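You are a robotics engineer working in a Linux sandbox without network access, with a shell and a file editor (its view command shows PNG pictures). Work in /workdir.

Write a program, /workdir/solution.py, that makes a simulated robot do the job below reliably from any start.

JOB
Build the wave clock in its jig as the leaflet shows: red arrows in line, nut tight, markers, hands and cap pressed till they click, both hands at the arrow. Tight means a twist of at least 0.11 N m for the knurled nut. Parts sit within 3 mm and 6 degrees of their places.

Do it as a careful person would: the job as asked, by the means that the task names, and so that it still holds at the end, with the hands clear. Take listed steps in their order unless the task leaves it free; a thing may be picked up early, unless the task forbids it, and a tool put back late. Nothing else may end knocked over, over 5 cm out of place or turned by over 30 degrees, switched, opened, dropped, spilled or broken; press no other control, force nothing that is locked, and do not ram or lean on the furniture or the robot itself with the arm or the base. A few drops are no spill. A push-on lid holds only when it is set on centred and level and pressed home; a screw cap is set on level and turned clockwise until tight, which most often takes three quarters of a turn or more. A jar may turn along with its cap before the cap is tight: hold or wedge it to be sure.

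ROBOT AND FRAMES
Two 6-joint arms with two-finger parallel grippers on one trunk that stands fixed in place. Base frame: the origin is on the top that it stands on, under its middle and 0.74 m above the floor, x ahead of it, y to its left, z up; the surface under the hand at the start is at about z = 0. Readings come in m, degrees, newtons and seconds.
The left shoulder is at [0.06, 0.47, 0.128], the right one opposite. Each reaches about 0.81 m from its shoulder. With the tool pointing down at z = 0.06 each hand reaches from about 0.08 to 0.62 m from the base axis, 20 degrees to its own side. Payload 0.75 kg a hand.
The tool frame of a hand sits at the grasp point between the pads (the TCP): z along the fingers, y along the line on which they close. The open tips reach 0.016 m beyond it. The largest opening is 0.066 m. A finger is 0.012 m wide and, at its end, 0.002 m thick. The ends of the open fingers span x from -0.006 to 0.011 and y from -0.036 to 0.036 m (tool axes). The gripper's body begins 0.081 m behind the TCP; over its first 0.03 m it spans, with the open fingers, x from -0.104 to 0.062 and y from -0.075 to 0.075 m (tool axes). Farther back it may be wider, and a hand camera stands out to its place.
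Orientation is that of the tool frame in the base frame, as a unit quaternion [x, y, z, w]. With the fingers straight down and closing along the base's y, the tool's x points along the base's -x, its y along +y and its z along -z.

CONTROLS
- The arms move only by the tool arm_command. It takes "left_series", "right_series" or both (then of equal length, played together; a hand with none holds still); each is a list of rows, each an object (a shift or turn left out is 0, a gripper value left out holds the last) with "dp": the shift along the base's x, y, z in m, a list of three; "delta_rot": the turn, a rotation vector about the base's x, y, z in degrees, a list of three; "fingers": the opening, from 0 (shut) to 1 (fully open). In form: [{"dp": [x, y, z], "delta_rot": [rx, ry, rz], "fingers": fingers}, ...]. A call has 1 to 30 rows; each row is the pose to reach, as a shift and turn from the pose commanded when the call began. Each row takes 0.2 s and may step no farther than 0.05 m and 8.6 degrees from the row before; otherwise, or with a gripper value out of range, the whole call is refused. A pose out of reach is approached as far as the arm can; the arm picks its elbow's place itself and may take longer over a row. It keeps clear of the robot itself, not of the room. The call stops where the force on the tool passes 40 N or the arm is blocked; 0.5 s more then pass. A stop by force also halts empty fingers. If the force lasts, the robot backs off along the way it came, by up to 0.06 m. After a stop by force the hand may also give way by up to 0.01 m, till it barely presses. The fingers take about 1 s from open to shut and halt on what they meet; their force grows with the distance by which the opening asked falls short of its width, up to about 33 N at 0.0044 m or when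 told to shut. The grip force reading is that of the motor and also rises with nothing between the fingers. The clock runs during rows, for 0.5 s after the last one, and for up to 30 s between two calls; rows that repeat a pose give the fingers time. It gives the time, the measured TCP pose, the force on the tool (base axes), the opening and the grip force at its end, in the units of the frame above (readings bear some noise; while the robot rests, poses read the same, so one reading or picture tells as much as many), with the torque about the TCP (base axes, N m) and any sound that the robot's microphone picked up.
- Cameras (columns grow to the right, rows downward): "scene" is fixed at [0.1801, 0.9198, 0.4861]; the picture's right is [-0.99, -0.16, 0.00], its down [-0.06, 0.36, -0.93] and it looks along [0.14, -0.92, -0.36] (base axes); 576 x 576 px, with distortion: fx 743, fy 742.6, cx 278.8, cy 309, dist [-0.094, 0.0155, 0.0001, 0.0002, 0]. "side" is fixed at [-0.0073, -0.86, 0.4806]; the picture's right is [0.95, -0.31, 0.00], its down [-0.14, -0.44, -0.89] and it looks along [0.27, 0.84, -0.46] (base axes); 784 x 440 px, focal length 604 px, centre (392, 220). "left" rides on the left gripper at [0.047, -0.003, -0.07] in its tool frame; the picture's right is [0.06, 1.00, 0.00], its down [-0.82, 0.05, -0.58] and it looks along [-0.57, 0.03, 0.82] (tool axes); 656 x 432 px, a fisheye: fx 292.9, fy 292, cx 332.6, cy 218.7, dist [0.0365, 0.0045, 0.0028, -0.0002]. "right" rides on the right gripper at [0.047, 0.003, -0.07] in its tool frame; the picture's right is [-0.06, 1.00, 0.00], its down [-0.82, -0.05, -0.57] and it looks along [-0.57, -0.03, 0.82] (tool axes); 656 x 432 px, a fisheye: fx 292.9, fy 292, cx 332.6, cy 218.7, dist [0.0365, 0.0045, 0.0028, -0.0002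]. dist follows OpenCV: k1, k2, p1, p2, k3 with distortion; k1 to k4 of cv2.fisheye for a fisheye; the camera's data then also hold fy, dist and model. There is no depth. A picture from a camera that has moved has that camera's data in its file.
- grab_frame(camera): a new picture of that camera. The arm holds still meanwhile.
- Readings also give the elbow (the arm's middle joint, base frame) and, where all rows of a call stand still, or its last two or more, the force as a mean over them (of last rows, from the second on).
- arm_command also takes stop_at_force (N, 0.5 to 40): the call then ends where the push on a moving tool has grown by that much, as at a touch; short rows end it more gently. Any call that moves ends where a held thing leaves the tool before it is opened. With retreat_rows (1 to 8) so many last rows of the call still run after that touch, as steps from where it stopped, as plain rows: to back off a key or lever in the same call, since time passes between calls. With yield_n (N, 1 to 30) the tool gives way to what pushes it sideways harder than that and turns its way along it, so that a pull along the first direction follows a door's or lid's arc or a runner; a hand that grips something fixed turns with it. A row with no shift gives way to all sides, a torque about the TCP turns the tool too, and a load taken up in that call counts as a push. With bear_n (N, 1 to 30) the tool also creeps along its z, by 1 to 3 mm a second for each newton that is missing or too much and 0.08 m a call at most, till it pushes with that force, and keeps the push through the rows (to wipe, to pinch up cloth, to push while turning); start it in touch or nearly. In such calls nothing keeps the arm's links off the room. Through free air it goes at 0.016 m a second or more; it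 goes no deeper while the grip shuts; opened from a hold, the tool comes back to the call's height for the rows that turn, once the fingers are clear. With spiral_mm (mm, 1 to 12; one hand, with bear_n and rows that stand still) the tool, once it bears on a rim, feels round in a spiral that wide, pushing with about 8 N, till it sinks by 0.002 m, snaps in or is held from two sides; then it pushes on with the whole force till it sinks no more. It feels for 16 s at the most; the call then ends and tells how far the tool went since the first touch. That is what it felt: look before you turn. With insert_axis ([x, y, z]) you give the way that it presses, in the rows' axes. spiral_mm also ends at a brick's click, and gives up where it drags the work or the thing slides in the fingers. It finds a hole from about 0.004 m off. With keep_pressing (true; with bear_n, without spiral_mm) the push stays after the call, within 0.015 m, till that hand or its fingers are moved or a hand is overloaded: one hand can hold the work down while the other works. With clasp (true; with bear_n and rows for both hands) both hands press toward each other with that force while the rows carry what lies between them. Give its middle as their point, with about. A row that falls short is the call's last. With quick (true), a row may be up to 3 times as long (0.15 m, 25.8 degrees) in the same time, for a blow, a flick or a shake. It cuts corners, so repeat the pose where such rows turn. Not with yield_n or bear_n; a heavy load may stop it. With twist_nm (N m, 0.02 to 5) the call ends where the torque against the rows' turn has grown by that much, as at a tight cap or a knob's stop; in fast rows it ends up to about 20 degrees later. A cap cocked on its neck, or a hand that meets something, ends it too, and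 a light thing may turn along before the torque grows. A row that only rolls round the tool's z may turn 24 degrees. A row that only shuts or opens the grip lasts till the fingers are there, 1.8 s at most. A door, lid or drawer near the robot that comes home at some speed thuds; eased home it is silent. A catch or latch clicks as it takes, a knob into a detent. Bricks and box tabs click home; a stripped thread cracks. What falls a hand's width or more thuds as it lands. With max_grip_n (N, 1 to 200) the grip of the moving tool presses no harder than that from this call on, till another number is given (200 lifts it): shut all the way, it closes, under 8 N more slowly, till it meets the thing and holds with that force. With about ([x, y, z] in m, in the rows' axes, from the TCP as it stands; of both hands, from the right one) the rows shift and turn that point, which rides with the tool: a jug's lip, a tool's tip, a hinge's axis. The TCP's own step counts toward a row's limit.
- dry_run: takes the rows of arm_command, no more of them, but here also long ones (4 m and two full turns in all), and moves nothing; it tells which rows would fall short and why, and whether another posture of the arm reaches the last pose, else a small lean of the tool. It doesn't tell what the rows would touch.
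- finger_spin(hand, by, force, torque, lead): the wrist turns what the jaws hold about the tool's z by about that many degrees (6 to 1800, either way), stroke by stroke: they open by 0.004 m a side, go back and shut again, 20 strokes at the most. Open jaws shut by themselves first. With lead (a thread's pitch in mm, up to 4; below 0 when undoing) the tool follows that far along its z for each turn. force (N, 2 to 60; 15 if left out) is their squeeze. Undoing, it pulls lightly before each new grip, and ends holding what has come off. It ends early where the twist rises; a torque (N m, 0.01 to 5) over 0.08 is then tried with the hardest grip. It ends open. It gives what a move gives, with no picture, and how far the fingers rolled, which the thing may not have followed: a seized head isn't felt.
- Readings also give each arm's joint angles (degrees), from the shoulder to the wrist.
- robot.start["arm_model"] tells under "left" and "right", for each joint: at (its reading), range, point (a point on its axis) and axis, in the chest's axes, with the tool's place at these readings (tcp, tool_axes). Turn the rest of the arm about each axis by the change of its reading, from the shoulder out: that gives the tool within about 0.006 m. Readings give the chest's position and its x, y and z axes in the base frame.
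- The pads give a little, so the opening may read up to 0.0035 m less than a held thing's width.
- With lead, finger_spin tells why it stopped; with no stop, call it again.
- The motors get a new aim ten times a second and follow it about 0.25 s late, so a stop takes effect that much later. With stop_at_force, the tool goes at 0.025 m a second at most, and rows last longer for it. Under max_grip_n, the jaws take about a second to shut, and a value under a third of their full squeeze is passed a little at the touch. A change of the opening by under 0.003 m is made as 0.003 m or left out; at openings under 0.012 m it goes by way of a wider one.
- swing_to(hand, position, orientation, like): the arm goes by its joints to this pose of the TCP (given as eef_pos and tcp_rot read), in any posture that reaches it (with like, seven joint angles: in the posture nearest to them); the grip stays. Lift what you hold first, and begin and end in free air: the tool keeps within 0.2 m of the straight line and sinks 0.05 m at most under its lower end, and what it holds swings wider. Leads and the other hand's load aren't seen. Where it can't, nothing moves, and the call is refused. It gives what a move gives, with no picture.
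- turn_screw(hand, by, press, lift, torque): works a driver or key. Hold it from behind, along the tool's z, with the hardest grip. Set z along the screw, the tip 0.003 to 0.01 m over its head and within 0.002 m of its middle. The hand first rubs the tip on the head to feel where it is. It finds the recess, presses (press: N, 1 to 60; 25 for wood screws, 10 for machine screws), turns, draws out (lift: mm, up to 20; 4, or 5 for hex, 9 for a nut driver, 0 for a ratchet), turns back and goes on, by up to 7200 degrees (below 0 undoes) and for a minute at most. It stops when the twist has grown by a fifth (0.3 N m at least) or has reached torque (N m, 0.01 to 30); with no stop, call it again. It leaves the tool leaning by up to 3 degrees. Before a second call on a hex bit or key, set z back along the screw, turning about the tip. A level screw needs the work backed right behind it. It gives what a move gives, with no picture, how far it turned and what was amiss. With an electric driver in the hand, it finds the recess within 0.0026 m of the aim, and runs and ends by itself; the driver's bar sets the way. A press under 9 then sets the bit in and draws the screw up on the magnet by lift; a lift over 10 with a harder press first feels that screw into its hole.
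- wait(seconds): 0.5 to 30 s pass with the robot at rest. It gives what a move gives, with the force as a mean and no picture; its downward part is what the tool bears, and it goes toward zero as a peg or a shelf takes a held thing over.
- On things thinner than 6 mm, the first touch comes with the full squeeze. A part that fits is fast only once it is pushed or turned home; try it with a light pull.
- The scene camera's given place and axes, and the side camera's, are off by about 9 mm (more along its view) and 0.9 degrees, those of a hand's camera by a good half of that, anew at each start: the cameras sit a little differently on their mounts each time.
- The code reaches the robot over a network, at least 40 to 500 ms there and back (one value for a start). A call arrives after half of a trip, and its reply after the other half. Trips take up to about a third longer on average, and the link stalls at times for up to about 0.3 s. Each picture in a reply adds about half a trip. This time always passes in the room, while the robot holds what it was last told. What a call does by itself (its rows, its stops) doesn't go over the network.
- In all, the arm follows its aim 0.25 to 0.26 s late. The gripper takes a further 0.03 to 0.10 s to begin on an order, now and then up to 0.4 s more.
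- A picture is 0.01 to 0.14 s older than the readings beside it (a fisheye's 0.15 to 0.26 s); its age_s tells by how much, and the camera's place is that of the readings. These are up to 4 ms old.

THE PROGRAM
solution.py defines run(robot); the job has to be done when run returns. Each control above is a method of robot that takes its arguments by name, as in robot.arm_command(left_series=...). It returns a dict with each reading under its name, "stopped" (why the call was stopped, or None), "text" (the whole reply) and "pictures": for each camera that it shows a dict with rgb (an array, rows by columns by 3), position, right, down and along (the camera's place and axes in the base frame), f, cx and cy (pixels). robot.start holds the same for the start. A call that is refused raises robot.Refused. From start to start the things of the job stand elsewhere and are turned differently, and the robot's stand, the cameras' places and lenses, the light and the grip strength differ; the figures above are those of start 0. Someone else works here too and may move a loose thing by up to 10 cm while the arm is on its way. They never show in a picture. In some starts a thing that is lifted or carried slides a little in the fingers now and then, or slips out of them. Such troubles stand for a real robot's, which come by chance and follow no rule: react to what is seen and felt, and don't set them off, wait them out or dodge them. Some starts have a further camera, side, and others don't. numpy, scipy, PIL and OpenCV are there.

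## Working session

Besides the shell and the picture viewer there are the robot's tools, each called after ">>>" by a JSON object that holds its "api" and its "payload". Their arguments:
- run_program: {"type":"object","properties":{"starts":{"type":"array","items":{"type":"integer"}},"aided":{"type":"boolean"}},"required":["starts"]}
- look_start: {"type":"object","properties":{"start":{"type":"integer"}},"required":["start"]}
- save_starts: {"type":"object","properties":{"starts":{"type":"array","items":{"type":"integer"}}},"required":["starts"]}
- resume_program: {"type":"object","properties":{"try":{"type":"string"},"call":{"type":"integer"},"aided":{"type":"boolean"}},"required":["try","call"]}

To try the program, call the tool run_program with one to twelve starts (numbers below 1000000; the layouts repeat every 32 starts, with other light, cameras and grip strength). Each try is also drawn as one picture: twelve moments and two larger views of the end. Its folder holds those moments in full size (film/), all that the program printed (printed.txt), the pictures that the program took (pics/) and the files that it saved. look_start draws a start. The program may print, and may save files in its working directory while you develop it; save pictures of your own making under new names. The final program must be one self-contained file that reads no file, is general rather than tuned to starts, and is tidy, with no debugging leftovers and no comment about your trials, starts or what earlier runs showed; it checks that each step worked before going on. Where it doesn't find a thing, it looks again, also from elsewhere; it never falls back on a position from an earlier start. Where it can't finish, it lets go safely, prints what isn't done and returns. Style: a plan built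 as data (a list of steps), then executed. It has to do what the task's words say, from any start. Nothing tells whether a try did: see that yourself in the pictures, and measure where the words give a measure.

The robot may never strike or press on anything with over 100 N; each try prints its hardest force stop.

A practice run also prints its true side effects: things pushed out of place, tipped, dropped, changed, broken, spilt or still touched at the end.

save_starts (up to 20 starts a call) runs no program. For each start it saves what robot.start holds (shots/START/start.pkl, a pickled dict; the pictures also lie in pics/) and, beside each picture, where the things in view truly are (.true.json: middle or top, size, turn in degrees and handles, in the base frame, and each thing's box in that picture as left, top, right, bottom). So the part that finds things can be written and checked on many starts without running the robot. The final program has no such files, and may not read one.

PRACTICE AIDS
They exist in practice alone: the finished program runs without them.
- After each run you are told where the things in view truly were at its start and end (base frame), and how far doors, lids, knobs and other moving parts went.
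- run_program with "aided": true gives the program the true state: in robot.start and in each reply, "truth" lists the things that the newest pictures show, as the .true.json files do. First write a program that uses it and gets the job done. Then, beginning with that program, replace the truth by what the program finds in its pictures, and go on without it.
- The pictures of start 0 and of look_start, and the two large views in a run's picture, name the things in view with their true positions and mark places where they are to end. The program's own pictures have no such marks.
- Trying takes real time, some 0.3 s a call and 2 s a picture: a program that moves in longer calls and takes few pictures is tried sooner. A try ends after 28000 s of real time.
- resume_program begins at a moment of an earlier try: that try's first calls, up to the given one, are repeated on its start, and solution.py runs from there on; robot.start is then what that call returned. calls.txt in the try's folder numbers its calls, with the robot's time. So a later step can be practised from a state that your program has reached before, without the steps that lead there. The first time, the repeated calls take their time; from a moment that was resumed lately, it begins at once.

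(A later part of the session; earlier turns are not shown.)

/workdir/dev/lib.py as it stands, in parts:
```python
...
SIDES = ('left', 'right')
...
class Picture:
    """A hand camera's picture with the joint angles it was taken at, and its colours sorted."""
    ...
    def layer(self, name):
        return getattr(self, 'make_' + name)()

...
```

>>> {"api": "run_program", "payload": {"starts": [156,157,160,161,163,171,172,173,178,181,185,186]}}

```text
start 156: the program ran to its end; ended at 1863 s after 796 calls; force stops 0; side effects: none; picture: runs/047_start156/film.png
truly, at the start (base frame, m): clock movement middle [0.306, -0.412, 0.027], turned 58.0 degrees; poured clock dial middle [0.154, 0.251, 0.043], turned -122.0 degrees; rubber washer middle [0.41, -0.143, 0.018], turned -82.0 degrees; brass washer middle [0.419, -0.203, 0.017], turned -82.0 degrees; knurled nut middle [0.427, -0.262, 0.019], turned -82.0 degrees; large hour marker middle [0.149, -0.064, 0.008], turned -65.0 degrees; large hour marker middle [0.032, -0.079, 0.008], turned 33.0 degrees; large hour marker middle [0.141, -0.226, 0.008], turned -110.0 degrees; large hour marker middle [0.159, -0.281, 0.014], turned -101.0 degrees; small hour marker middle [0.333, 0.029, 0.014], turned 70.0 degrees; small hour marker middle [0.123, -0.021, 0.008], turned -53.0 degrees; small hour marker middle [0.206, -0.25, 0.014], turned -101.0 degrees; small hour marker middle [0.198, -0.289, 0.014], turned -101.0 degrees; small hour marker middle [0.302, -0.115, 0.008], turned 105.0 degrees; small hour marker middle [0.297, -0.213, 0.006], turned 77.0 degrees; small hour marker middle [0.245, -0.257, 0.014], turned -101.0 degrees
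truly, at the end (base frame, m): clock movement middle [0.26, 0.049, 0.057], turned -90.0 degrees; poured clock dial middle [0.25, 0.049, 0.052], turned -91.0 degrees; knurled nut middle [0.249, 0.049, 0.059], turned -42.0 degrees; large hour marker middle [0.346, 0.048, 0.057], turned -18.0 degrees; large hour marker middle [0.154, 0.05, 0.057], turned 48.0 degrees; large hour marker middle [0.249, -0.047, 0.057], turned 155.0 degrees; large hour marker middle [0.251, 0.145, 0.057], turned -116.0 degrees; small hour marker middle [0.297, -0.035, 0.057], turned -33.0 degrees; small hour marker middle [0.201, -0.034, 0.057], turned -23.0 degrees; small hour marker middle [0.166, 0.002, 0.057], turned -87.0 degrees; small hour marker middle [0.299, 0.132, 0.057], turned -131.0 degrees; small hour marker middle [0.332, 0.0, 0.057], turned 105.0 degrees; small hour marker middle [0.167, 0.098, 0.057], turned -71.0 degrees; small hour marker middle [0.203, 0.132, 0.057], turned -102.0 degrees; small hour marker middle [0.333, 0.096, 0.057], turned -130.0 degrees; short hour hand middle [0.274, 0.049, 0.067], turned -91.0 degrees
The clock is built.

start 157: the program ran to its end; ended at 2160 s after 859 calls; force stops 0; side effects: none; picture: runs/047_start157/film.png
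truly, at the start (base frame, m): clock movement middle [0.319, -0.347, 0.027], turned -7.0 degrees; poured clock dial middle [0.347, 0.269, 0.043], turned -112.0 degrees; rubber washer middle [0.41, -0.145, 0.018], turned -90.0 degrees; brass washer middle [0.41, -0.205, 0.017], turned -90.0 degrees; knurled nut middle [0.41, -0.265, 0.019], turned -90.0 degrees; large hour marker middle [0.207, -0.046, 0.008], turned 50.0 degrees; large hour marker middle [0.096, -0.099, 0.008], turned -36.0 degrees; large hour marker middle [0.252, -0.21, 0.014], turned -90.0 degrees; large hour marker middle [0.158, -0.1, 0.008], turned -172.0 degrees; small hour marker middle [0.275, 0.058, 0.014], turned -136.0 degrees; small hour marker middle [0.292, -0.17, 0.014], turned -90.0 degrees; small hour marker middle [0.292, -0.21, 0.014], turned -90.0 degrees; small hour marker middle [0.292, -0.25, 0.014], turned -90.0 degrees; small hour marker middle [0.249, -0.06, 0.008], turned 109.0 degrees; small hour marker middle [0.343, -0.088, 0.006], turned -176.0 degrees; small hour marker middle [0.332, -0.21, 0.014], turned -90.0 degrees
truly, at the end (base frame, m): clock movement middle [0.36, 0.051, 0.057], turned -90.0 degrees; poured clock dial middle [0.349, 0.05, 0.052], turned -91.0 degrees; rubber washer middle [0.349, 0.051, 0.048], turned -54.0 degrees; brass washer middle [0.35, 0.05, 0.056], turned -51.0 degrees; knurled nut middle [0.349, 0.051, 0.059], turned -64.0 degrees; large hour marker middle [0.445, 0.049, 0.057], turned 78.0 degrees; large hour marker middle [0.351, 0.146, 0.057], turned 8.0 degrees; large hour marker middle [0.348, -0.046, 0.057], turned -91.0 degrees; large hour marker middle [0.253, 0.052, 0.057], turned -173.0 degrees; small hour marker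 middle [0.3, -0.032, 0.057], turned 177.0 degrees; small hour marker middle [0.266, 0.003, 0.057], turned -77.0 degrees; small hour marker middle [0.267, 0.099, 0.057], turned -32.0 degrees; small hour marker middle [0.433, 0.097, 0.057], turned -15.0 degrees; small hour marker middle [0.396, -0.033, 0.057], turned 108.0 degrees; small hour marker middle [0.432, 0.001, 0.057], turned 53.0 degrees; small hour marker middle [0.302, 0.134, 0.057], turned -16.0 degrees
The clock is built.

start 160: the program ran to its end; ended at 2214 s after 925 calls; force stops 0; side effects: none; picture: runs/047_start160/film.png
truly, at the start (base frame, m): clock movement middle [0.198, -0.398, 0.027], turned 38.0 degrees; poured clock dial middle [0.264, 0.278, 0.043], turned -101.0 degrees; rubber washer middle [0.438, -0.107, 0.018], turned -97.0 degrees; brass washer middle [0.431, -0.167, 0.017], turned -97.0 degrees; knurled nut middle [0.424, -0.226, 0.019], turned -97.0 degrees; large hour marker middle [0.123, -0.128, 0.008], turned -44.0 degrees; large hour marker middle [0.114, -0.076, 0.008], turned -20.0 degrees; large hour marker middle [0.252, -0.21, 0.014], turned -90.0 degrees; large hour marker middle [0.252, -0.25, 0.014], turned -90.0 degrees; small hour marker middle [0.275, 0.03, 0.014], turned -112.0 degrees; small hour marker middle [0.245, -0.054, 0.008], turned 134.0 degrees; small hour marker middle [0.292, -0.21, 0.014], turned -90.0 degrees; small hour marker middle [0.292, -0.25, 0.014], turned -90.0 degrees; small hour marker middle [0.339, 0.0, 0.014], turned 25.0 degrees; small hour marker middle [0.332, -0.17, 0.014], turned -90.0 degrees; small hour marker middle [0.332, -0.21, 0.014], turned -90.0 degrees
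truly, at the end (base frame, m): clock movement middle [0.36, 0.05, 0.057], turned -90.0 degrees; poured clock dial middle [0.35, 0.049, 0.052], turned -91.0 degrees; rubber washer middle [0.35, 0.05, 0.048], turned -54.0 degrees; brass washer middle [0.35, 0.049, 0.056], turned -54.0 degrees; knurled nut middle [0.349, 0.05, 0.059], turned -62.0 degrees; large hour marker middle [0.352, 0.145, 0.057], turned 0.0 degrees; large hour marker middle [0.254, 0.051, 0.057], turned -6.0 degrees; large hour marker middle [0.446, 0.048, 0.057], turned -135.0 degrees; large hour marker middle [0.348, -0.047, 0.057], turned -76.0 degrees; small hour marker middle [0.266, 0.003, 0.057], turned -113.0 degrees; small hour marker middle [0.301, -0.033, 0.057], turned 133.0 degrees; small hour marker middle [0.268, 0.099, 0.057], turned -77.0 degrees; small hour marker middle [0.434, 0.096, 0.057], turned -17.0 degrees; small hour marker middle [0.432, 0.0, 0.057], turned 27.0 degrees; small hour marker middle [0.396, -0.035, 0.057], turned -75.0 degrees; small hour marker middle [0.304, 0.133, 0.057], turned -106.0 degrees
The clock is built.

start 161: the program ran to its end; ended at 2068 s after 892 calls; force stops 0; side effects: none; picture: runs/047_start161/film.png
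truly, at the start (base frame, m): clock movement middle [0.328, -0.421, 0.027], turned 110.0 degrees; poured clock dial middle [0.346, 0.338, 0.043], turned -99.0 degrees; rubber washer middle [0.506, -0.156, 0.018], turned -105.0 degrees; brass washer middle [0.49, -0.214, 0.017], turned -105.0 degrees; knurled nut middle [0.475, -0.272, 0.019], turned -105.0 degrees; large hour marker middle [0.218, -0.036, 0.008], turned 97.0 degrees; large hour marker middle [0.155, -0.118, 0.008], turned -105.0 degrees; large hour marker middle [0.104, -0.207, 0.008], turned 88.0 degrees; large hour marker middle [0.066, -0.209, 0.008], turned -158.0 degrees; small hour marker middle [0.391, -0.152, 0.008], turned -68.0 degrees; small hour marker middle [0.292, -0.17, 0.014], turned -90.0 degrees; small hour marker middle [0.292, -0.21, 0.014], turned -90.0 degrees; small hour marker middle [0.287, -0.352, 0.008], turned -19.0 degrees; small hour marker middle [0.324, -0.095, 0.006], turned -2.0 degrees; small hour marker middle [0.461, -0.047, 0.008], turned 10.0 degrees; small hour marker middle [0.332, -0.21, 0.014], turned -90.0 degrees
truly, at the end (base frame, m): clock movement middle [0.36, 0.051, 0.057], turned -90.0 degrees; poured clock dial middle [0.35, 0.05, 0.052], turned -92.0 degrees; rubber washer middle [0.349, 0.05, 0.048], turned -52.0 degrees; brass washer middle [0.35, 0.05, 0.056], turned -54.0 degrees; knurled nut middle [0.349, 0.051, 0.059], turned -56.0 degrees; large hour marker middle [0.446, 0.047, 0.057], turned 108.0 degrees; large hour marker middle [0.346, -0.046, 0.057], turned -122.0 degrees; large hour marker middle [0.254, 0.054, 0.057], turned 86.0 degrees; large hour marker middle [0.353, 0.146, 0.057], turned -144.0 degrees; small hour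 marker middle [0.265, 0.005, 0.057], turned -56.0 degrees; small hour marker middle [0.299, -0.031, 0.057], turned -77.0 degrees; small hour marker middle [0.268, 0.101, 0.057], turned -48.0 degrees; small hour marker middle [0.434, 0.095, 0.057], turned 69.0 degrees; small hour marker middle [0.395, -0.034, 0.057], turned 0.0 degrees; small hour marker middle [0.431, -0.001, 0.057], turned 8.0 degrees; small hour marker middle [0.305, 0.135, 0.057], turned -17.0 degrees
The clock is built.

start 163: the program ran to its end; ended at 2336 s after 1005 calls; force stops 0; side effects: none; picture: runs/047_start163/film.png
truly, at the start (base frame, m): clock movement middle [0.15, -0.28, 0.027], turned 168.0 degrees; poured clock dial middle [0.315, 0.283, 0.043], turned -134.0 degrees; rubber washer middle [0.401, -0.156, 0.018], turned -90.0 degrees; brass washer middle [0.401, -0.216, 0.017], turned -90.0 degrees; knurled nut middle [0.401, -0.276, 0.019], turned -90.0 degrees; large hour marker middle [0.226, -0.069, 0.008], turned 33.0 degrees; large hour marker middle [0.107, -0.005, 0.008], turned -82.0 degrees; large hour marker middle [0.076, -0.178, 0.008], turned -141.0 degrees; large hour marker middle [0.252, -0.25, 0.014], turned -90.0 degrees; small hour marker middle [0.207, 0.035, 0.008], turned 12.0 degrees; small hour marker middle [0.292, -0.17, 0.014], turned -90.0 degrees; small hour marker middle [0.292, -0.21, 0.014], turned -90.0 degrees; small hour marker middle [0.292, -0.25, 0.014], turned -90.0 degrees; small hour marker middle [0.28, -0.089, 0.008], turned -31.0 degrees; small hour marker middle [0.332, -0.17, 0.014], turned -90.0 degrees; small hour marker middle [0.332, -0.21, 0.014], turned -90.0 degrees
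truly, at the end (base frame, m): clock movement middle [0.36, 0.051, 0.057], turned -90.0 degrees; poured clock dial middle [0.35, 0.05, 0.052], turned -92.0 degrees; rubber washer middle [0.35, 0.051, 0.048], turned -60.0 degrees; brass washer middle [0.35, 0.05, 0.056], turned -53.0 degrees; knurled nut middle [0.349, 0.051, 0.059], turned -73.0 degrees; large hour marker middle [0.446, 0.047, 0.057], turned 61.0 degrees; large hour marker middle [0.254, 0.053, 0.057], turned -54.0 degrees; large hour marker middle [0.353, 0.146, 0.057], turned -83.0 degrees; large hour marker middle [0.347, -0.046, 0.057], turned -77.0 degrees; small hour marker middle [0.299, -0.031, 0.057], turned 40.0 degrees; small hour marker middle [0.265, 0.005, 0.057], turned -77.0 degrees; small hour marker middle [0.268, 0.101, 0.057], turned -92.0 degrees; small hour marker middle [0.434, 0.096, 0.057], turned -2.0 degrees; small hour marker middle [0.431, 0.0, 0.057], turned -33.0 degrees; small hour marker middle [0.395, -0.034, 0.057], turned -77.0 degrees; small hour marker middle [0.304, 0.135, 0.057], turned -107.0 degrees
Setback: the red cap is no longer where it was seen.
The clock is built.

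start 171: the program ran to its end; ended at 1997 s after 865 calls; force stops 0; side effects: none; picture: runs/047_start171/film.png
truly, at the start (base frame, m): clock movement middle [0.231, -0.407, 0.027], turned -62.0 degrees; poured clock dial middle [0.27, 0.347, 0.043], turned -101.0 degrees; rubber washer middle [0.369, -0.097, 0.018], turned -90.0 degrees; brass washer middle [0.369, -0.157, 0.017], turned -90.0 degrees; knurled nut middle [0.369, -0.217, 0.019], turned -90.0 degrees; large hour marker middle [0.17, -0.023, 0.008], turned -47.0 degrees; large hour marker middle [0.066, -0.124, 0.008], turned 82.0 degrees; large hour marker middle [0.202, -0.16, 0.014], turned -90.0 degrees; large hour marker middle [0.127, -0.09, 0.008], turned -27.0 degrees; small hour marker middle [0.242, -0.08, 0.014], turned -90.0 degrees; small hour marker middle [0.242, -0.12, 0.014], turned -90.0 degrees; small hour marker middle [0.242, -0.16, 0.014], turned -90.0 degrees; small hour marker middle [0.101, -0.126, 0.008], turned 109.0 degrees; small hour marker middle [0.218, -0.016, 0.008], turned 82.0 degrees; small hour marker middle [0.409, -0.032, 0.008], turned 138.0 degrees; small hour marker middle [0.282, -0.16, 0.014], turned -90.0 degrees
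truly, at the end (base frame, m): clock movement middle [0.31, 0.1, 0.057], turned -90.0 degrees; poured clock dial middle [0.3, 0.1, 0.052], turned -91.0 degrees; rubber washer middle [0.299, 0.1, 0.048], turned -54.0 degrees; brass washer middle [0.3, 0.099, 0.056], turned -39.0 degrees; knurled nut middle [0.299, 0.1, 0.059], turned -23.0 degrees; large hour marker middle [0.396, 0.097, 0.057], turned -19.0 degrees; large hour marker middle [0.302, 0.196, 0.057], turned 125.0 degrees; large hour marker middle [0.297, 0.004, 0.057], turned -92.0 degrees; large hour marker middle [0.204, 0.102, 0.057], turned 2.0 degrees; small hour marker middle [0.25, 0.018, 0.057], turned -92.0 degrees; small hour marker middle [0.216, 0.054, 0.057], turned -77.0 degrees; small hour marker middle [0.254, 0.184, 0.057], turned -107.0 degrees; small hour marker middle [0.218, 0.15, 0.057], turned 139.0 degrees; small hour marker middle [0.346, 0.015, 0.057], turned 141.0 degrees; small hour marker middle [0.382, 0.049, 0.057], turned 151.0 degrees; small hour marker middle [0.35, 0.181, 0.057], turned -92.0 degrees
The clock is built.

start 172: the program ran to its end; ended at 2236 s after 937 calls; force stops 0; side effects: none; picture: runs/047_start172/film.png
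truly, at the start (base frame, m): clock movement middle [0.249, -0.315, 0.027], turned 20.0 degrees; poured clock dial middle [0.305, 0.4, 0.043], turned -106.0 degrees; rubber washer middle [0.368, -0.098, 0.018], turned -90.0 degrees; brass washer middle [0.367, -0.158, 0.017], turned -90.0 degrees; knurled nut middle [0.367, -0.218, 0.019], turned -90.0 degrees; large hour marker middle [0.134, 0.019, 0.008], turned 58.0 degrees; large hour marker middle [0.202, -0.12, 0.014], turned -90.0 degrees; large hour marker middle [0.053, -0.092, 0.008], turned -91.0 degrees; large hour marker middle [0.202, -0.2, 0.014], turned -90.0 degrees; small hour marker middle [0.171, 0.028, 0.008], turned 164.0 degrees; small hour marker middle [0.242, -0.12, 0.014], turned -90.0 degrees; small hour marker middle [0.242, -0.16, 0.014], turned -90.0 degrees; small hour marker middle [0.242, -0.2, 0.014], turned -90.0 degrees; small hour marker middle [0.213, -0.037, 0.008], turned -114.0 degrees; small hour marker middle [0.406, -0.01, 0.008], turned 130.0 degrees; small hour marker middle [0.282, -0.16, 0.014], turned -90.0 degrees
truly, at the end (base frame, m): clock movement middle [0.31, 0.099, 0.057], turned -90.0 degrees; poured clock dial middle [0.299, 0.099, 0.052], turned -90.0 degrees; rubber washer middle [0.299, 0.1, 0.048], turned -58.0 degrees; brass washer middle [0.299, 0.099, 0.056], turned -37.0 degrees; knurled nut middle [0.299, 0.099, 0.059], turned -35.0 degrees; large hour marker middle [0.395, 0.099, 0.057], turned 87.0 degrees; large hour marker middle [0.3, 0.003, 0.057], turned -90.0 degrees; large hour marker middle [0.203, 0.099, 0.057], turned -136.0 degrees; large hour marker middle [0.299, 0.195, 0.057], turned -15.0 degrees; small hour marker middle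 [0.251, 0.016, 0.057], turned 179.0 degrees; small hour marker middle [0.216, 0.051, 0.057], turned -75.0 degrees; small hour marker middle [0.216, 0.147, 0.057], turned -121.0 degrees; small hour marker middle [0.382, 0.147, 0.057], turned -15.0 degrees; small hour marker middle [0.347, 0.016, 0.057], turned -99.0 degrees; small hour marker middle [0.383, 0.051, 0.057], turned 130.0 degrees; small hour marker middle [0.347, 0.182, 0.057], turned -90.0 degrees
Setback: the large marker is no longer where it was seen.
The clock is built.

start 173: the program ran to its end; ended at 2425 s after 1015 calls; force stops 1, the hardest at 42 N; side effects: none; picture: runs/047_start173/film.png
truly, at the start (base frame, m): clock movement middle [0.246, -0.304, 0.027], turned 165.0 degrees; poured clock dial middle [0.282, 0.318, 0.043], turned -92.0 degrees; rubber washer middle [0.373, -0.123, 0.018], turned -75.0 degrees; brass washer middle [0.389, -0.181, 0.017], turned -75.0 degrees; knurled nut middle [0.404, -0.239, 0.019], turned -75.0 degrees; large hour marker middle [0.123, -0.068, 0.008], turned -94.0 degrees; large hour marker middle [0.174, -0.115, 0.008], turned 107.0 degrees; large hour marker middle [0.085, -0.096, 0.008], turned -126.0 degrees; large hour marker middle [0.007, -0.165, 0.008], turned 129.0 degrees; small hour marker middle [0.242, -0.08, 0.014], turned -90.0 degrees; small hour marker middle [0.242, -0.12, 0.014], turned -90.0 degrees; small hour marker middle [0.242, -0.16, 0.014], turned -90.0 degrees; small hour marker middle [0.242, -0.2, 0.014], turned -90.0 degrees; small hour marker middle [0.263, -0.041, 0.008], turned -109.0 degrees; small hour marker middle [0.282, -0.12, 0.014], turned -90.0 degrees; small hour marker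 middle [0.282, -0.16, 0.014], turned -90.0 degrees
truly, at the end (base frame, m): clock movement middle [0.31, 0.1, 0.057], turned -90.0 degrees; poured clock dial middle [0.3, 0.1, 0.052], turned -92.0 degrees; rubber washer middle [0.3, 0.099, 0.048], turned -52.0 degrees; brass washer middle [0.3, 0.1, 0.056], turned -41.0 degrees; knurled nut middle [0.299, 0.1, 0.059], turned -22.0 degrees; large hour marker middle [0.296, 0.004, 0.057], turned -110.0 degrees; large hour marker middle [0.395, 0.097, 0.057], turned -3.0 degrees; large hour marker middle [0.204, 0.103, 0.057], turned -162.0 degrees; large hour marker middle [0.303, 0.196, 0.057], turned 37.0 degrees; small hour marker middle [0.345, 0.015, 0.057], turned -107.0 degrees; small hour marker middle [0.249, 0.018, 0.057], turned -77.0 degrees; small hour marker middle [0.218, 0.15, 0.057], turned -122.0 degrees; small hour marker middle [0.384, 0.145, 0.057], turned -17.0 degrees; small hour marker middle [0.381, 0.049, 0.057], turned -66.0 degrees; small hour marker middle [0.215, 0.054, 0.057], turned -77.0 degrees; small hour marker middle [0.254, 0.184, 0.057], turned -32.0 degrees
Setback: the large marker is no longer where it was seen.
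Setback: the large marker has not gone in.
Setback: the large marker does not find its way in.
The clock is built.

start 178: the program ran to its end; ended at 391 s after 133 calls; force stops 0; side effects: none; picture: runs/047_start178/film.png
truly, at the start (base frame, m): clock movement middle [0.032, -0.208, 0.027], turned -91.0 degrees; poured clock dial middle [0.331, 0.401, 0.043], turned -107.0 degrees; rubber washer middle [0.354, -0.112, 0.018], turned -89.0 degrees; brass washer middle [0.356, -0.171, 0.017], turned -89.0 degrees; knurled nut middle [0.357, -0.231, 0.019], turned -89.0 degrees; large hour marker middle [0.101, -0.018, 0.008], turned 41.0 degrees; large hour marker middle [0.114, -0.085, 0.014], turned -88.0 degrees; large hour marker middle [0.116, -0.125, 0.014], turned -88.0 degrees; large hour marker middle [0.261, -0.22, 0.008], turned -38.0 degrees; small hour marker middle [0.152, -0.043, 0.014], turned -88.0 degrees; small hour marker middle [0.154, -0.083, 0.014], turned -88.0 degrees; small hour marker middle [0.156, -0.123, 0.014], turned -88.0 degrees; small hour marker middle [0.195, -0.308, 0.008], turned 147.0 degrees; small hour marker middle [0.246, -0.089, 0.008], turned 107.0 degrees; small hour marker middle [0.194, -0.082, 0.014], turned -88.0 degrees; small hour marker middle [0.196, -0.122, 0.014], turned -88.0 degrees
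truly, at the end (base frame, m): clock movement middle [0.032, -0.208, 0.027], turned -91.0 degrees; poured clock dial middle [0.331, 0.401, 0.043], turned -107.0 degrees; rubber washer middle [0.354, -0.112, 0.018], turned -89.0 degrees; brass washer middle [0.356, -0.171, 0.017], turned -89.0 degrees; knurled nut middle [0.357, -0.231, 0.019], turned -89.0 degrees; large hour marker middle [0.101, -0.018, 0.008], turned 41.0 degrees; large hour marker middle [0.114, -0.085, 0.014], turned -88.0 degrees; large hour marker middle [0.116, -0.125, 0.014], turned -88.0 degrees; large hour marker middle [0.261, -0.22, 0.008], turned -38.0 degrees; small hour marker middle [0.152, -0.043, 0.014], turned -88.0 degrees; small hour marker middle [0.154, -0.083, 0.014], turned -88.0 degrees; small hour marker middle [0.156, -0.123, 0.014], turned -88.0 degrees; small hour marker middle [0.195, -0.308, 0.008], turned 147.0 degrees; small hour marker middle [0.246, -0.089, 0.008], turned 107.0 degrees; small hour marker middle [0.194, -0.082, 0.014], turned -88.0 degrees; small hour marker middle [0.196, -0.122, 0.014], turned -88.0 degrees
Setback: the rack was not found.
Setback: the rack was not found.
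Setback: the rack was not found.
Setback: the rack was not found.
Setback: the rack was not found.
Setback: the rack was not found.
Not done: right arm calibrated; parts found; movement in the pocket; rubber washer on the shaft; rubber washer down; room for the dial; dial on the posts, arrows in line; brass washer on the shaft; brass washer down; nut on the shaft; nut tight; marker clicked in at 12; marker clicked in at 3; marker clicked in at 6; marker clicked in at 9; marker clicked in at 1; marker clicked in at 2; marker clicked in at 4; marker clicked in at 5; marker clicked in at 7; marker clicked in at 8; marker clicked in at 10; marker clicked in at 11; hour hand clicked on; minute hand clicked on; red cap clicked on; clock looked over.

start 181: the program ran to its end; ended at 2474 s after 969 calls; force stops 0; side effects: none; picture: runs/047_start181/film.png
truly, at the start (base frame, m): clock movement middle [0.515, -0.426, 0.027], turned 108.0 degrees; poured clock dial middle [0.261, 0.246, 0.043], turned -94.0 degrees; rubber washer middle [0.456, -0.115, 0.018], turned -99.0 degrees; brass washer middle [0.447, -0.175, 0.017], turned -99.0 degrees; knurled nut middle [0.437, -0.234, 0.019], turned -99.0 degrees; large hour marker middle [0.139, 0.001, 0.008], turned 88.0 degrees; large hour marker middle [0.163, -0.058, 0.008], turned 36.0 degrees; large hour marker middle [0.177, -0.146, 0.008], turned -180.0 degrees; large hour marker middle [0.255, -0.277, 0.008], turned -15.0 degrees; small hour marker middle [0.281, -0.087, 0.008], turned 101.0 degrees; small hour marker middle [0.292, -0.17, 0.014], turned -90.0 degrees; small hour marker middle [0.292, -0.21, 0.014], turned -90.0 degrees; small hour marker middle [0.292, -0.25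, 0.014], turned -90.0 degrees; small hour marker middle [0.375, -0.079, 0.006], turned -117.0 degrees; small hour marker middle [0.332, -0.17, 0.014], turned -90.0 degrees; small hour marker middle [0.332, -0.21, 0.014], turned -90.0 degrees
truly, at the end (base frame, m): clock movement middle [0.36, 0.049, 0.057], turned -90.0 degrees; poured clock dial middle [0.349, 0.049, 0.052], turned -90.0 degrees; rubber washer middle [0.349, 0.049, 0.048], turned -53.0 degrees; brass washer middle [0.349, 0.049, 0.056], turned -41.0 degrees; knurled nut middle [0.349, 0.049, 0.059], turned -56.0 degrees; large hour marker middle [0.253, 0.049, 0.057], turned 103.0 degrees; large hour marker middle [0.445, 0.05, 0.057], turned 67.0 degrees; large hour marker middle [0.35, -0.047, 0.057], turned -179.0 degrees; large hour marker middle [0.348, 0.145, 0.057], turned 13.0 degrees; small hour marker middle [0.433, 0.002, 0.057], turned 169.0 degrees; small hour marker middle [0.302, -0.034, 0.057], turned -74.0 degrees; small hour marker middle [0.266, 0.097, 0.057], turned -42.0 degrees; small hour marker middle [0.397, 0.133, 0.057], turned -15.0 degrees; small hour marker middle [0.266, 0.001, 0.057], turned 71.0 degrees; small hour marker middle [0.398, -0.034, 0.057], turned -90.0 degrees; small hour marker middle [0.301, 0.132, 0.057], turned -15.0 degrees
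Setback: the small marker is no longer where it was seen.
The clock is built.

start 185: the program ran to its end; ended at 2096 s after 930 calls; force stops 0; side effects: none; picture: runs/047_start185/film.png
truly, at the start (base frame, m): clock movement middle [0.224, -0.34, 0.027], turned -74.0 degrees; poured clock dial middle [0.226, 0.225, 0.043], turned -131.0 degrees; rubber washer middle [0.491, -0.153, 0.018], turned -102.0 degrees; brass washer middle [0.479, -0.212, 0.017], turned -102.0 degrees; knurled nut middle [0.467, -0.271, 0.019], turned -102.0 degrees; large hour marker middle [0.239, -0.078, 0.008], turned 124.0 degrees; large hour marker middle [0.155, -0.074, 0.008], turned -118.0 degrees; large hour marker middle [0.206, -0.218, 0.008], turned -98.0 degrees; large hour marker middle [0.129, -0.211, 0.008], turned -12.0 degrees; small hour marker middle [0.227, -0.017, 0.008], turned 122.0 degrees; small hour marker middle [0.292, -0.17, 0.014], turned -90.0 degrees; small hour marker middle [0.292, -0.21, 0.014], turned -90.0 degrees; small hour marker middle [0.39, -0.302, 0.008], turned -76.0 degrees; small hour marker middle [0.366, -0.122, 0.008], turned 107.0 degrees; small hour marker middle [0.332, -0.17, 0.014], turned -90.0 degrees; small hour marker middle [0.332, -0.21, 0.014], turned -90.0 degrees
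truly, at the end (base frame, m): clock movement middle [0.36, 0.049, 0.057], turned -90.0 degrees; poured clock dial middle [0.35, 0.049, 0.052], turned -91.0 degrees; rubber washer middle [0.35, 0.049, 0.048], turned -54.0 degrees; brass washer middle [0.35, 0.049, 0.056], turned -46.0 degrees; knurled nut middle [0.349, 0.049, 0.059], turned -59.0 degrees; large hour marker middle [0.446, 0.047, 0.057], turned 153.0 degrees; large hour marker middle [0.348, -0.047, 0.057], turned -133.0 degrees; large hour marker middle [0.254, 0.051, 0.057], turned -85.0 degrees; large hour marker middle [0.352, 0.145, 0.057], turned 31.0 degrees; small hour marker middle [0.3, -0.033, 0.057], turned 155.0 degrees; small hour marker middle [0.266, 0.002, 0.057], turned -77.0 degrees; small hour marker middle [0.268, 0.098, 0.057], turned -32.0 degrees; small hour marker middle [0.434, 0.095, 0.057], turned 14.0 degrees; small hour marker middle [0.432, -0.001, 0.057], turned 151.0 degrees; small hour marker middle [0.396, -0.035, 0.057], turned -90.0 degrees; small hour marker middle [0.303, 0.133, 0.057], turned -17.0 degrees
The clock is built.

start 186: the program ran to its end; ended at 2178 s after 878 calls; force stops 0; side effects: none; picture: runs/047_start186/film.png
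truly, at the start (base frame, m): clock movement middle [0.296, -0.384, 0.027], turned -137.0 degrees; poured clock dial middle [0.383, 0.282, 0.043], turned -101.0 degrees; rubber washer middle [0.418, -0.131, 0.018], turned -91.0 degrees; brass washer middle [0.418, -0.191, 0.017], turned -91.0 degrees; knurled nut middle [0.417, -0.251, 0.019], turned -91.0 degrees; large hour marker middle [0.194, 0.018, 0.008], turned 159.0 degrees; large hour marker middle [0.242, -0.063, 0.008], turned 124.0 degrees; large hour marker middle [0.129, -0.209, 0.008], turned -123.0 degrees; large hour marker middle [0.132, -0.145, 0.008], turned -74.0 degrees; small hour marker middle [0.364, -0.088, 0.008], turned 14.0 degrees; small hour marker middle [0.292, -0.17, 0.014], turned -90.0 degrees; small hour marker middle [0.292, -0.21, 0.014], turned -90.0 degrees; small hour marker middle [0.292, -0.25, 0.014], turned -90.0 degrees; small hour marker middle [0.332, -0.13, 0.014], turned -90.0 degrees; small hour marker middle [0.332, -0.17, 0.014], turned -90.0 degrees; small hour marker middle [0.332, -0.21, 0.014], turned -90.0 degrees
truly, at the end (base frame, m): clock movement middle [0.36, 0.05, 0.057], turned -90.0 degrees; poured clock dial middle [0.349, 0.05, 0.052], turned -89.0 degrees; rubber washer middle [0.35, 0.05, 0.048], turned -51.0 degrees; brass washer middle [0.349, 0.05, 0.056], turned -52.0 degrees; knurled nut middle [0.349, 0.05, 0.059], turned -63.0 degrees; large hour marker middle [0.35, -0.046, 0.057], turned 144.0 degrees; large hour marker middle [0.445, 0.052, 0.057], turned 125.0 degrees; large hour marker middle [0.347, 0.146, 0.057], turned -78.0 degrees; large hour marker middle [0.253, 0.049, 0.057], turned -74.0 degrees; small hour marker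 middle [0.433, 0.003, 0.057], turned -15.0 degrees; small hour marker middle [0.302, -0.034, 0.057], turned -74.0 degrees; small hour marker middle [0.265, 0.097, 0.057], turned -45.0 degrees; small hour marker middle [0.431, 0.099, 0.057], turned -15.0 degrees; small hour marker middle [0.398, -0.032, 0.057], turned -89.0 degrees; small hour marker middle [0.266, 0.001, 0.057], turned -74.0 degrees; small hour marker middle [0.3, 0.133, 0.057], turned -30.0 degrees
The clock is built.
```

```bash
cd /workdir; cat dev/endp.py; cat dev/lastp.py; rm -f tmp/m.png; python3 dev/endp.py 047 0; ls -la tmp/m.png; ls runs/047_start178/pics | wc -l; ls runs/047_start178
```

```text
# last three pictures of self-contained runs: python endp.py prefix [k]
import sys,glob,cv2,numpy as np
k=int(sys.argv[2]) if len(sys.argv)>2 else -1
ims=[]
for d in sorted(glob.glob(f'/workdir/runs/{sys.argv[1]}*')):
    P=sorted(glob.glob(d+'/pics/*_left.png'),key=lambda p:int(p.split('/')[-1].split('_')[0]))[-3:]
    im=cv2.imread(P[k]); 
    b,g,r=[im[...,i].astype(float) for i in range(3)]
    m=((r>1.0*g)&(b>0.85*g)&(im.mean(2)>110)).astype(np.uint8)
    n,l,s,c=cv2.connectedComponentsWithStats(cv2.morphologyEx(m,cv2.MORPH_CLOSE,np.ones((9,9))))
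    im=cv2.copyMakeBorder(im,100,100,100,100,cv2.BORDER_CONSTANT)[90:90+320,100+170:100+490].copy()
    cv2.putText(im,d.split('/')[-1],(4,20),0,0.5,(255,0,255),1); ims.append(im)
while len(ims)%4: ims.append(ims[0]*0)
cv2.imwrite('/workdir/tmp/m.png',np.vstack([np.hstack(ims[i:i+4]) for i in range(0,len(ims),4)]))
# montage of pictures of a run: python lastp.py run from to (indices into its hand pictures)
import sys,glob,cv2,numpy as np
P=sorted(glob.glob(f'/workdir/runs/{sys.argv[1]}/pics/*.png'),key=lambda p:int(p.split('/')[-1].split('_')[0]))[int(sys.argv[2]):int(sys.argv[3]) or None]
ims=[]
for p in P:
    im=cv2.resize(cv2.imread(p)[20:340,130:530],None,fx=.64,fy=.64,interpolation=cv2.INTER_AREA); cv2.putText(im,p.split('/')[-1][:-4],(4,14),0,0.45,(255,0,255),1); ims.append(im)
while len(ims)%5: ims.append(ims[0]*0)
cv2.imwrite('/workdir/tmp/m.png',np.vstack([np.hstack(ims[i:i+5]) for i in range(0,len(ims),5)]))
-rw-r--r-- 1 agent agent 2008592 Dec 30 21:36 tmp/m.png
116
calls.txt
film
film.png
pics
printed.txt
solution.py
```

View /workdir/tmp/m.png

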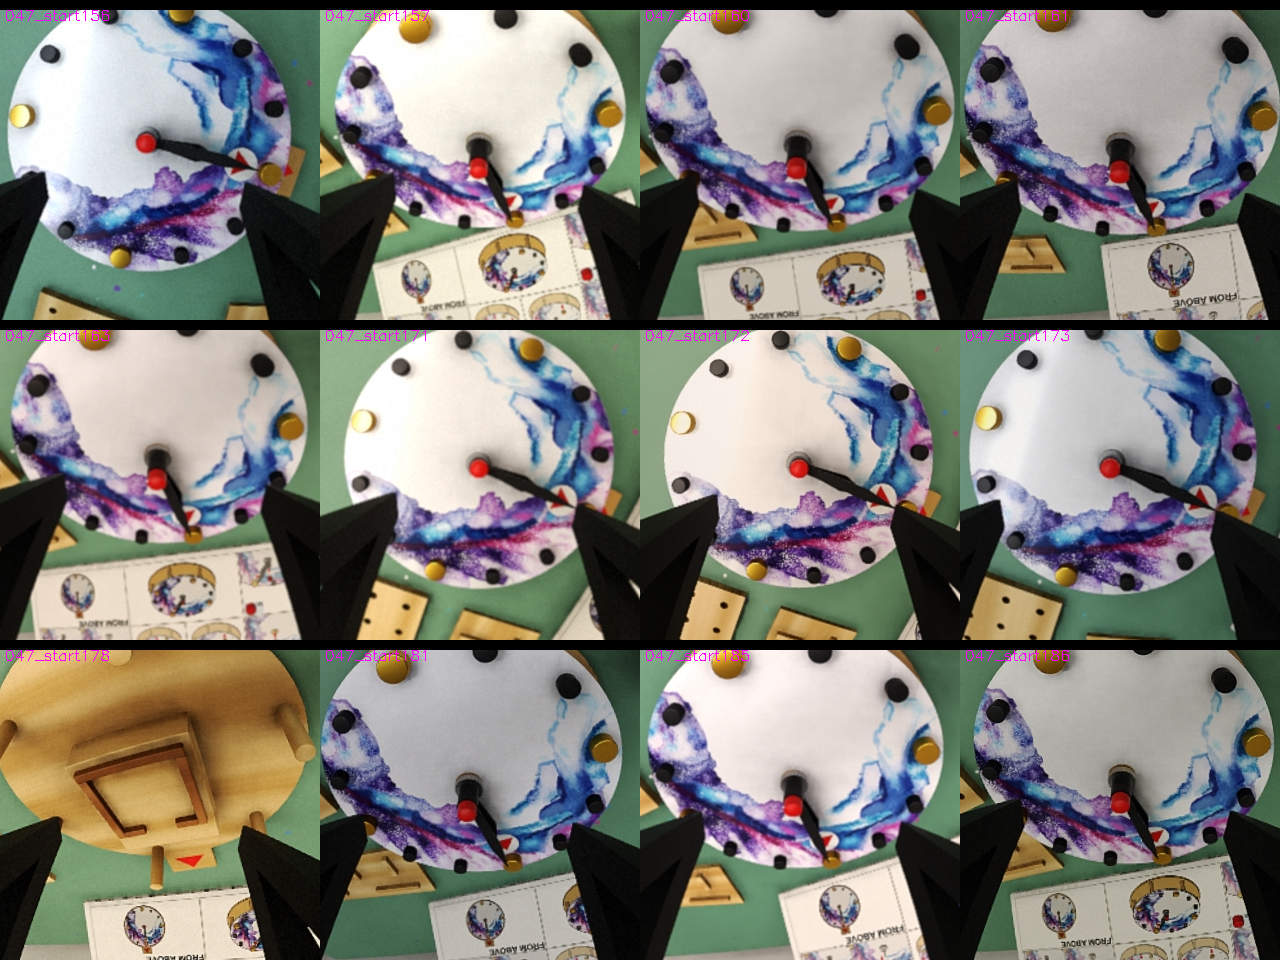

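```bash
cd /workdir; ls runs/047_start178/pics/*.png | sed 's/.*\///' | tr '\n' ' '; cat > dev/fullp.py <<'E'
# montage of whole pictures: python fullp.py run from to
import sys,glob,cv2,numpy as np
P=sorted(glob.glob(f'/workdir/runs/{sys.argv[1]}/pics/*.png'),key=lambda p:int(p.split('/')[-1].split('_')[0]))[int(sys.argv[2]):int(sys.argv[3]) or None]
ims=[]
for p in P:
    im=cv2.resize(cv2.imread(p),(426,280),interpolation=cv2.INTER_AREA); cv2.putText(im,p.split('/')[-1][:-4],(4,14),0,0.45,(255,0,255),1); ims.append(im)
while len(ims)%3: ims.append(ims[0]*0)
cv2.imwrite('/workdir/tmp/m.png',np.vstack([np.hstack(ims[i:i+3]) for i in range(0,len(ims),3)]))
E
rm -f tmp/m.png; python3 dev/fullp.py 047_start178 20 29; ls -la tmp/m.png
```

```text
000_left.png 000_right.png 000_scene.png 000_side.png 003_left.png 006_left.png 010_right.png 012_right.png 015_left.png 017_left.png 020_left.png 024_left.png 027_left.png 030_left.png 033_left.png 036_left.png 039_left.png 043_left.png 046_left.png 049_left.png 051_left.png 055_right.png 058_right.png 061_right.png 065_right.png 069_right.png 073_right.png 076_right.png 078_right.png 081_right.png 085_right.png 089_right.png 093_right.png 095_right.png 098_right.png 100_right.png 104_right.png 108_right.png 111_right.png 114_right.png 116_right.png 118_right.png 122_right.png 125_right.png 129_right.png 131_right.png 133_right.png 136_right.png 139_right.png 143_right.png 146_right.png 149_right.png 151_right.png 153_right.png 157_right.png 160_right.png 164_right.png 166_right.png -rw-r--r-- 1 agent agent 1642900 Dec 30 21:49 tmp/m.png
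```

View /workdir/tmp/m.png

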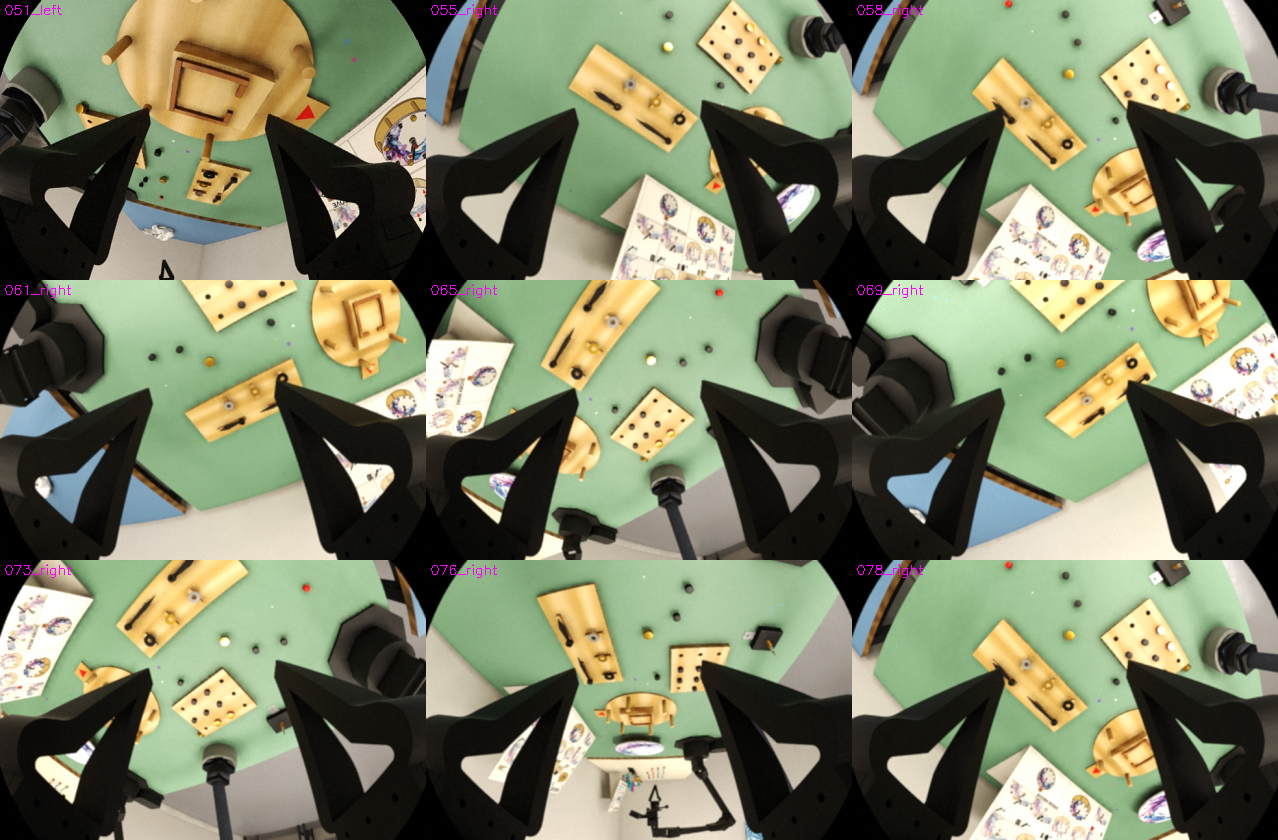

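```bash
cd /workdir/dev; cat > r4.py <<'E'
from lib import *
import sys,glob
def P(f):
    p=Picture.__new__(Picture); p.rgb=cv2.imread(f)[:,:,::-1].copy(); return p
d='/workdir/runs/047_start178/pics/'; ims=[]
for n,pts in (('058_right',[(450,110),(470,90),(430,120),(250,130),(320,230)]),('065_right',[(340,200),(310,240),(380,215),(230,100)]),('073_right',[(300,230),(330,190),(360,230),(230,100)])):
    p=P(d+n+'.png')
    for u,v in pts: print(n,(u,v),p.rgb[v,u],p.layer('hue')[v,u].round(2),p.layer('wood')[v,u],p.layer('bench')[v,u],p.layer('gold')[v,u])
    ims.append(np.hstack([p.rgb[:,:,::-1],(np.dstack([p.layer('gold'),p.layer('bench')*.5,p.layer('wood')])*255).astype(np.uint8)]))
cv2.imwrite('/workdir/tmp/m.png',cv2.resize(np.vstack(ims),None,fx=.8,fy=.8,interpolation=cv2.INTER_AREA))
E
rm -f ../tmp/m.png; python3 r4.py; ls -la ../tmp/m.png
```

```text
058_right (450, 110) [253 238 173] [-0.07 -0.66] 0.0 0.0 0.7
058_right (470, 90) [255 255 200] [-0.19 -0.53] 0.0 0.0 0.7
058_right (430, 120) [254 245 180] [-0.12 -0.63] 0.0 0.0 0.7
058_right (250, 130) [255 231 161] [ 0.01 -0.77] 0.0 0.0 0.7
058_right (320, 230) [225 178  90] [ 0.3  -1.41] 1.0 0.0 0.0
065_right (340, 200) [250 205 134] [ 0.17 -0.94] 1.0 0.0 0.0
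065_right (310, 240) [255 245 186] [-0.17 -0.62] 0.0 0.0 0.7
065_right (380, 215) [255 225 157] [ 0.02 -0.8 ] 0.0 0.0 0.7
065_right (230, 100) [245 204 121] [ 0.16 -1.14] 1.0 0.0 0.0
073_right (300, 230) [255 254 197] [-0.25 -0.59] 0.0 0.0 0.7
073_right (330, 190) [255 231 162] [-0.04 -0.8 ] 0.0 0.0 0.7
073_right (360, 230) [248 201 124] [ 0.19 -1.06] 1.0 0.0 0.0
073_right (230, 100) [247 198 105] [ 0.21 -1.38] 1.0 0.0 0.0
-rw-r--r-- 1 agent agent 906021 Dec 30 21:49 ../tmp/m.png
```

View /workdir/tmp/m.png

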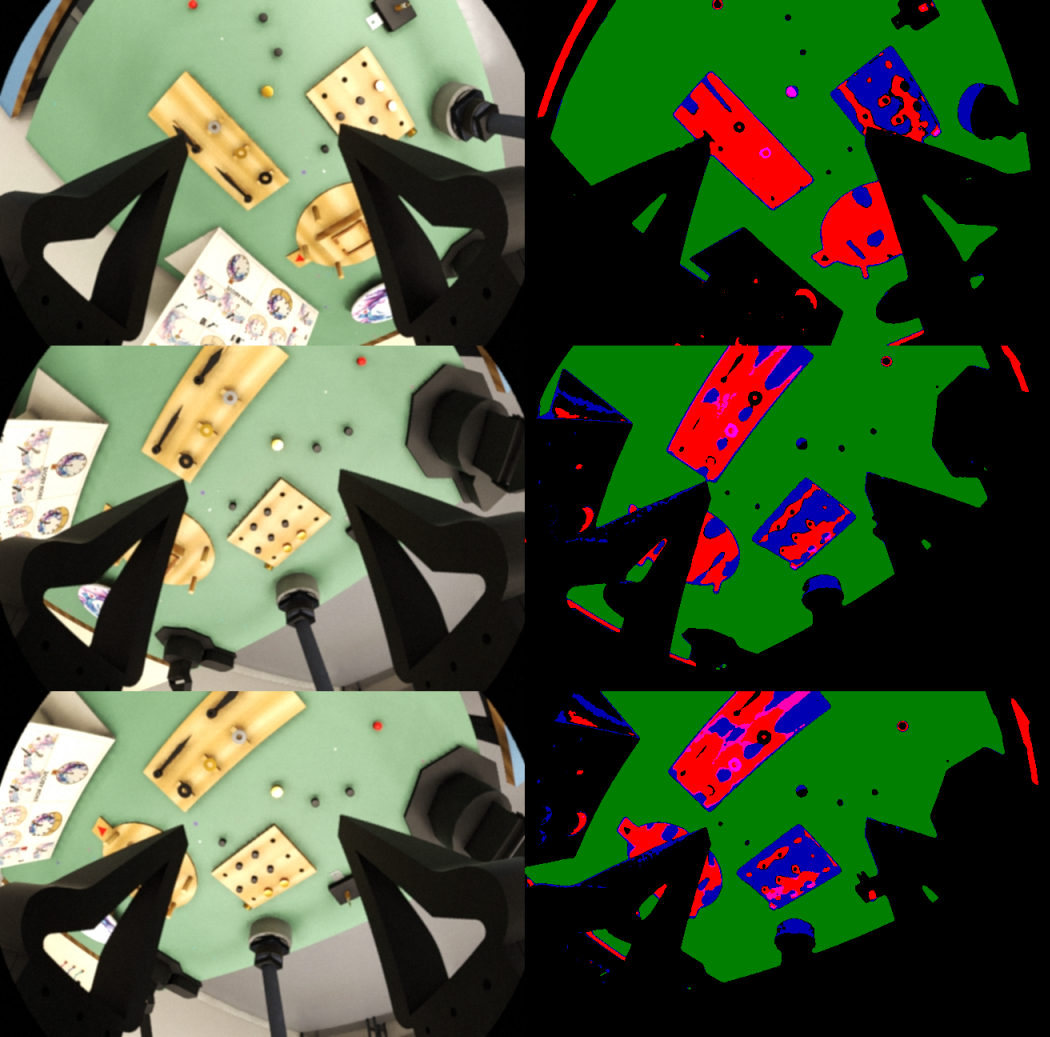

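```bash
cd /workdir/dev; cat > r5.py <<'E'
from lib import *
import sys,glob,re
def P(f):
    p=Picture.__new__(Picture); p.rgb=cv2.imread(f)[:,:,::-1].copy(); return p
rows={}
for d in sorted(glob.glob('/workdir/runs/0[34]*_start*')):
    s=int(d.split('start')[1])
    for side in SIDES:
        F=sorted(glob.glob(d+f'/pics/*_{side}.png'),key=lambda p:int(p.split('/')[-1].split('_')[0]))
        if len(F)<25 or (s,side) in rows: continue
        F=[f for f in F if int(f.split('/')[-1].split('_')[0])>12][:16:2]
        a=b=0; g=[]
        for f in F:
            p=P(f); red,blue=p.layer('hue').transpose(2,0,1); w=p.layer('wood')>0
            clip=(p.rgb[...,0]>=248)&(blue<-0.4)&~w
            a+=clip.sum(); b+=w.sum()+clip.sum(); g.append(np.median(p.rgb[...,1][p.layer('bench')>0]))
        rows[s,side]=(a/b,np.median(g),d[-12:])
R=sorted(rows.items(),key=lambda r:-r[1][0]); print(len(R))
for k,v in R[:16]: print(k,round(v[0],3),v[1],v[2])
G=np.array([v[1] for _,v in R]); print(np.percentile(G,[0,2,10,50,90,98,100]))
for k,v in sorted(R,key=lambda r:r[1][1])[:5]: print(k,round(v[0],3),v[1],v[2])
E
timeout 550 python3 r5.py
```

```text
154
(178, 'right') 0.234 187.5 047_start178
(34, 'right') 0.097 183.5 /037_start34
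(44, 'right') 0.034 184.0 /041_start44
(6, 'left') 0.007 144.5 s/030_start6
(38, 'right') 0.004 172.0 /040_start38
(155, 'right') 0.004 159.0 045_start155
(52, 'right') 0.003 133.0 /037_start52
(60, 'left') 0.002 160.0 /040_start60
(22, 'right') 0.002 157.0 /036_start22
(157, 'left') 0.002 167.0 047_start157
(17, 'right') 0.002 121.0 /036_start17
(101, 'right') 0.002 152.0 043_start101
(43, 'right') 0.002 129.5 /042_start43
(60, 'right') 0.001 154.5 /040_start60
(103, 'right') 0.001 159.5 043_start103
(113, 'right') 0.001 136.0 043_start113
[ 96.5  102.06 109.5  126.5  155.35 171.7  187.5 ]
(50, 'left') 0.0 96.5 /042_start50
(140, 'left') 0.0 101.0 045_start140
(147, 'left') 0.0 101.5 045_start147
(41, 'left') 0.0 102.0 /037_start41
(138, 'right') 0.0 103.0 045_start138
```

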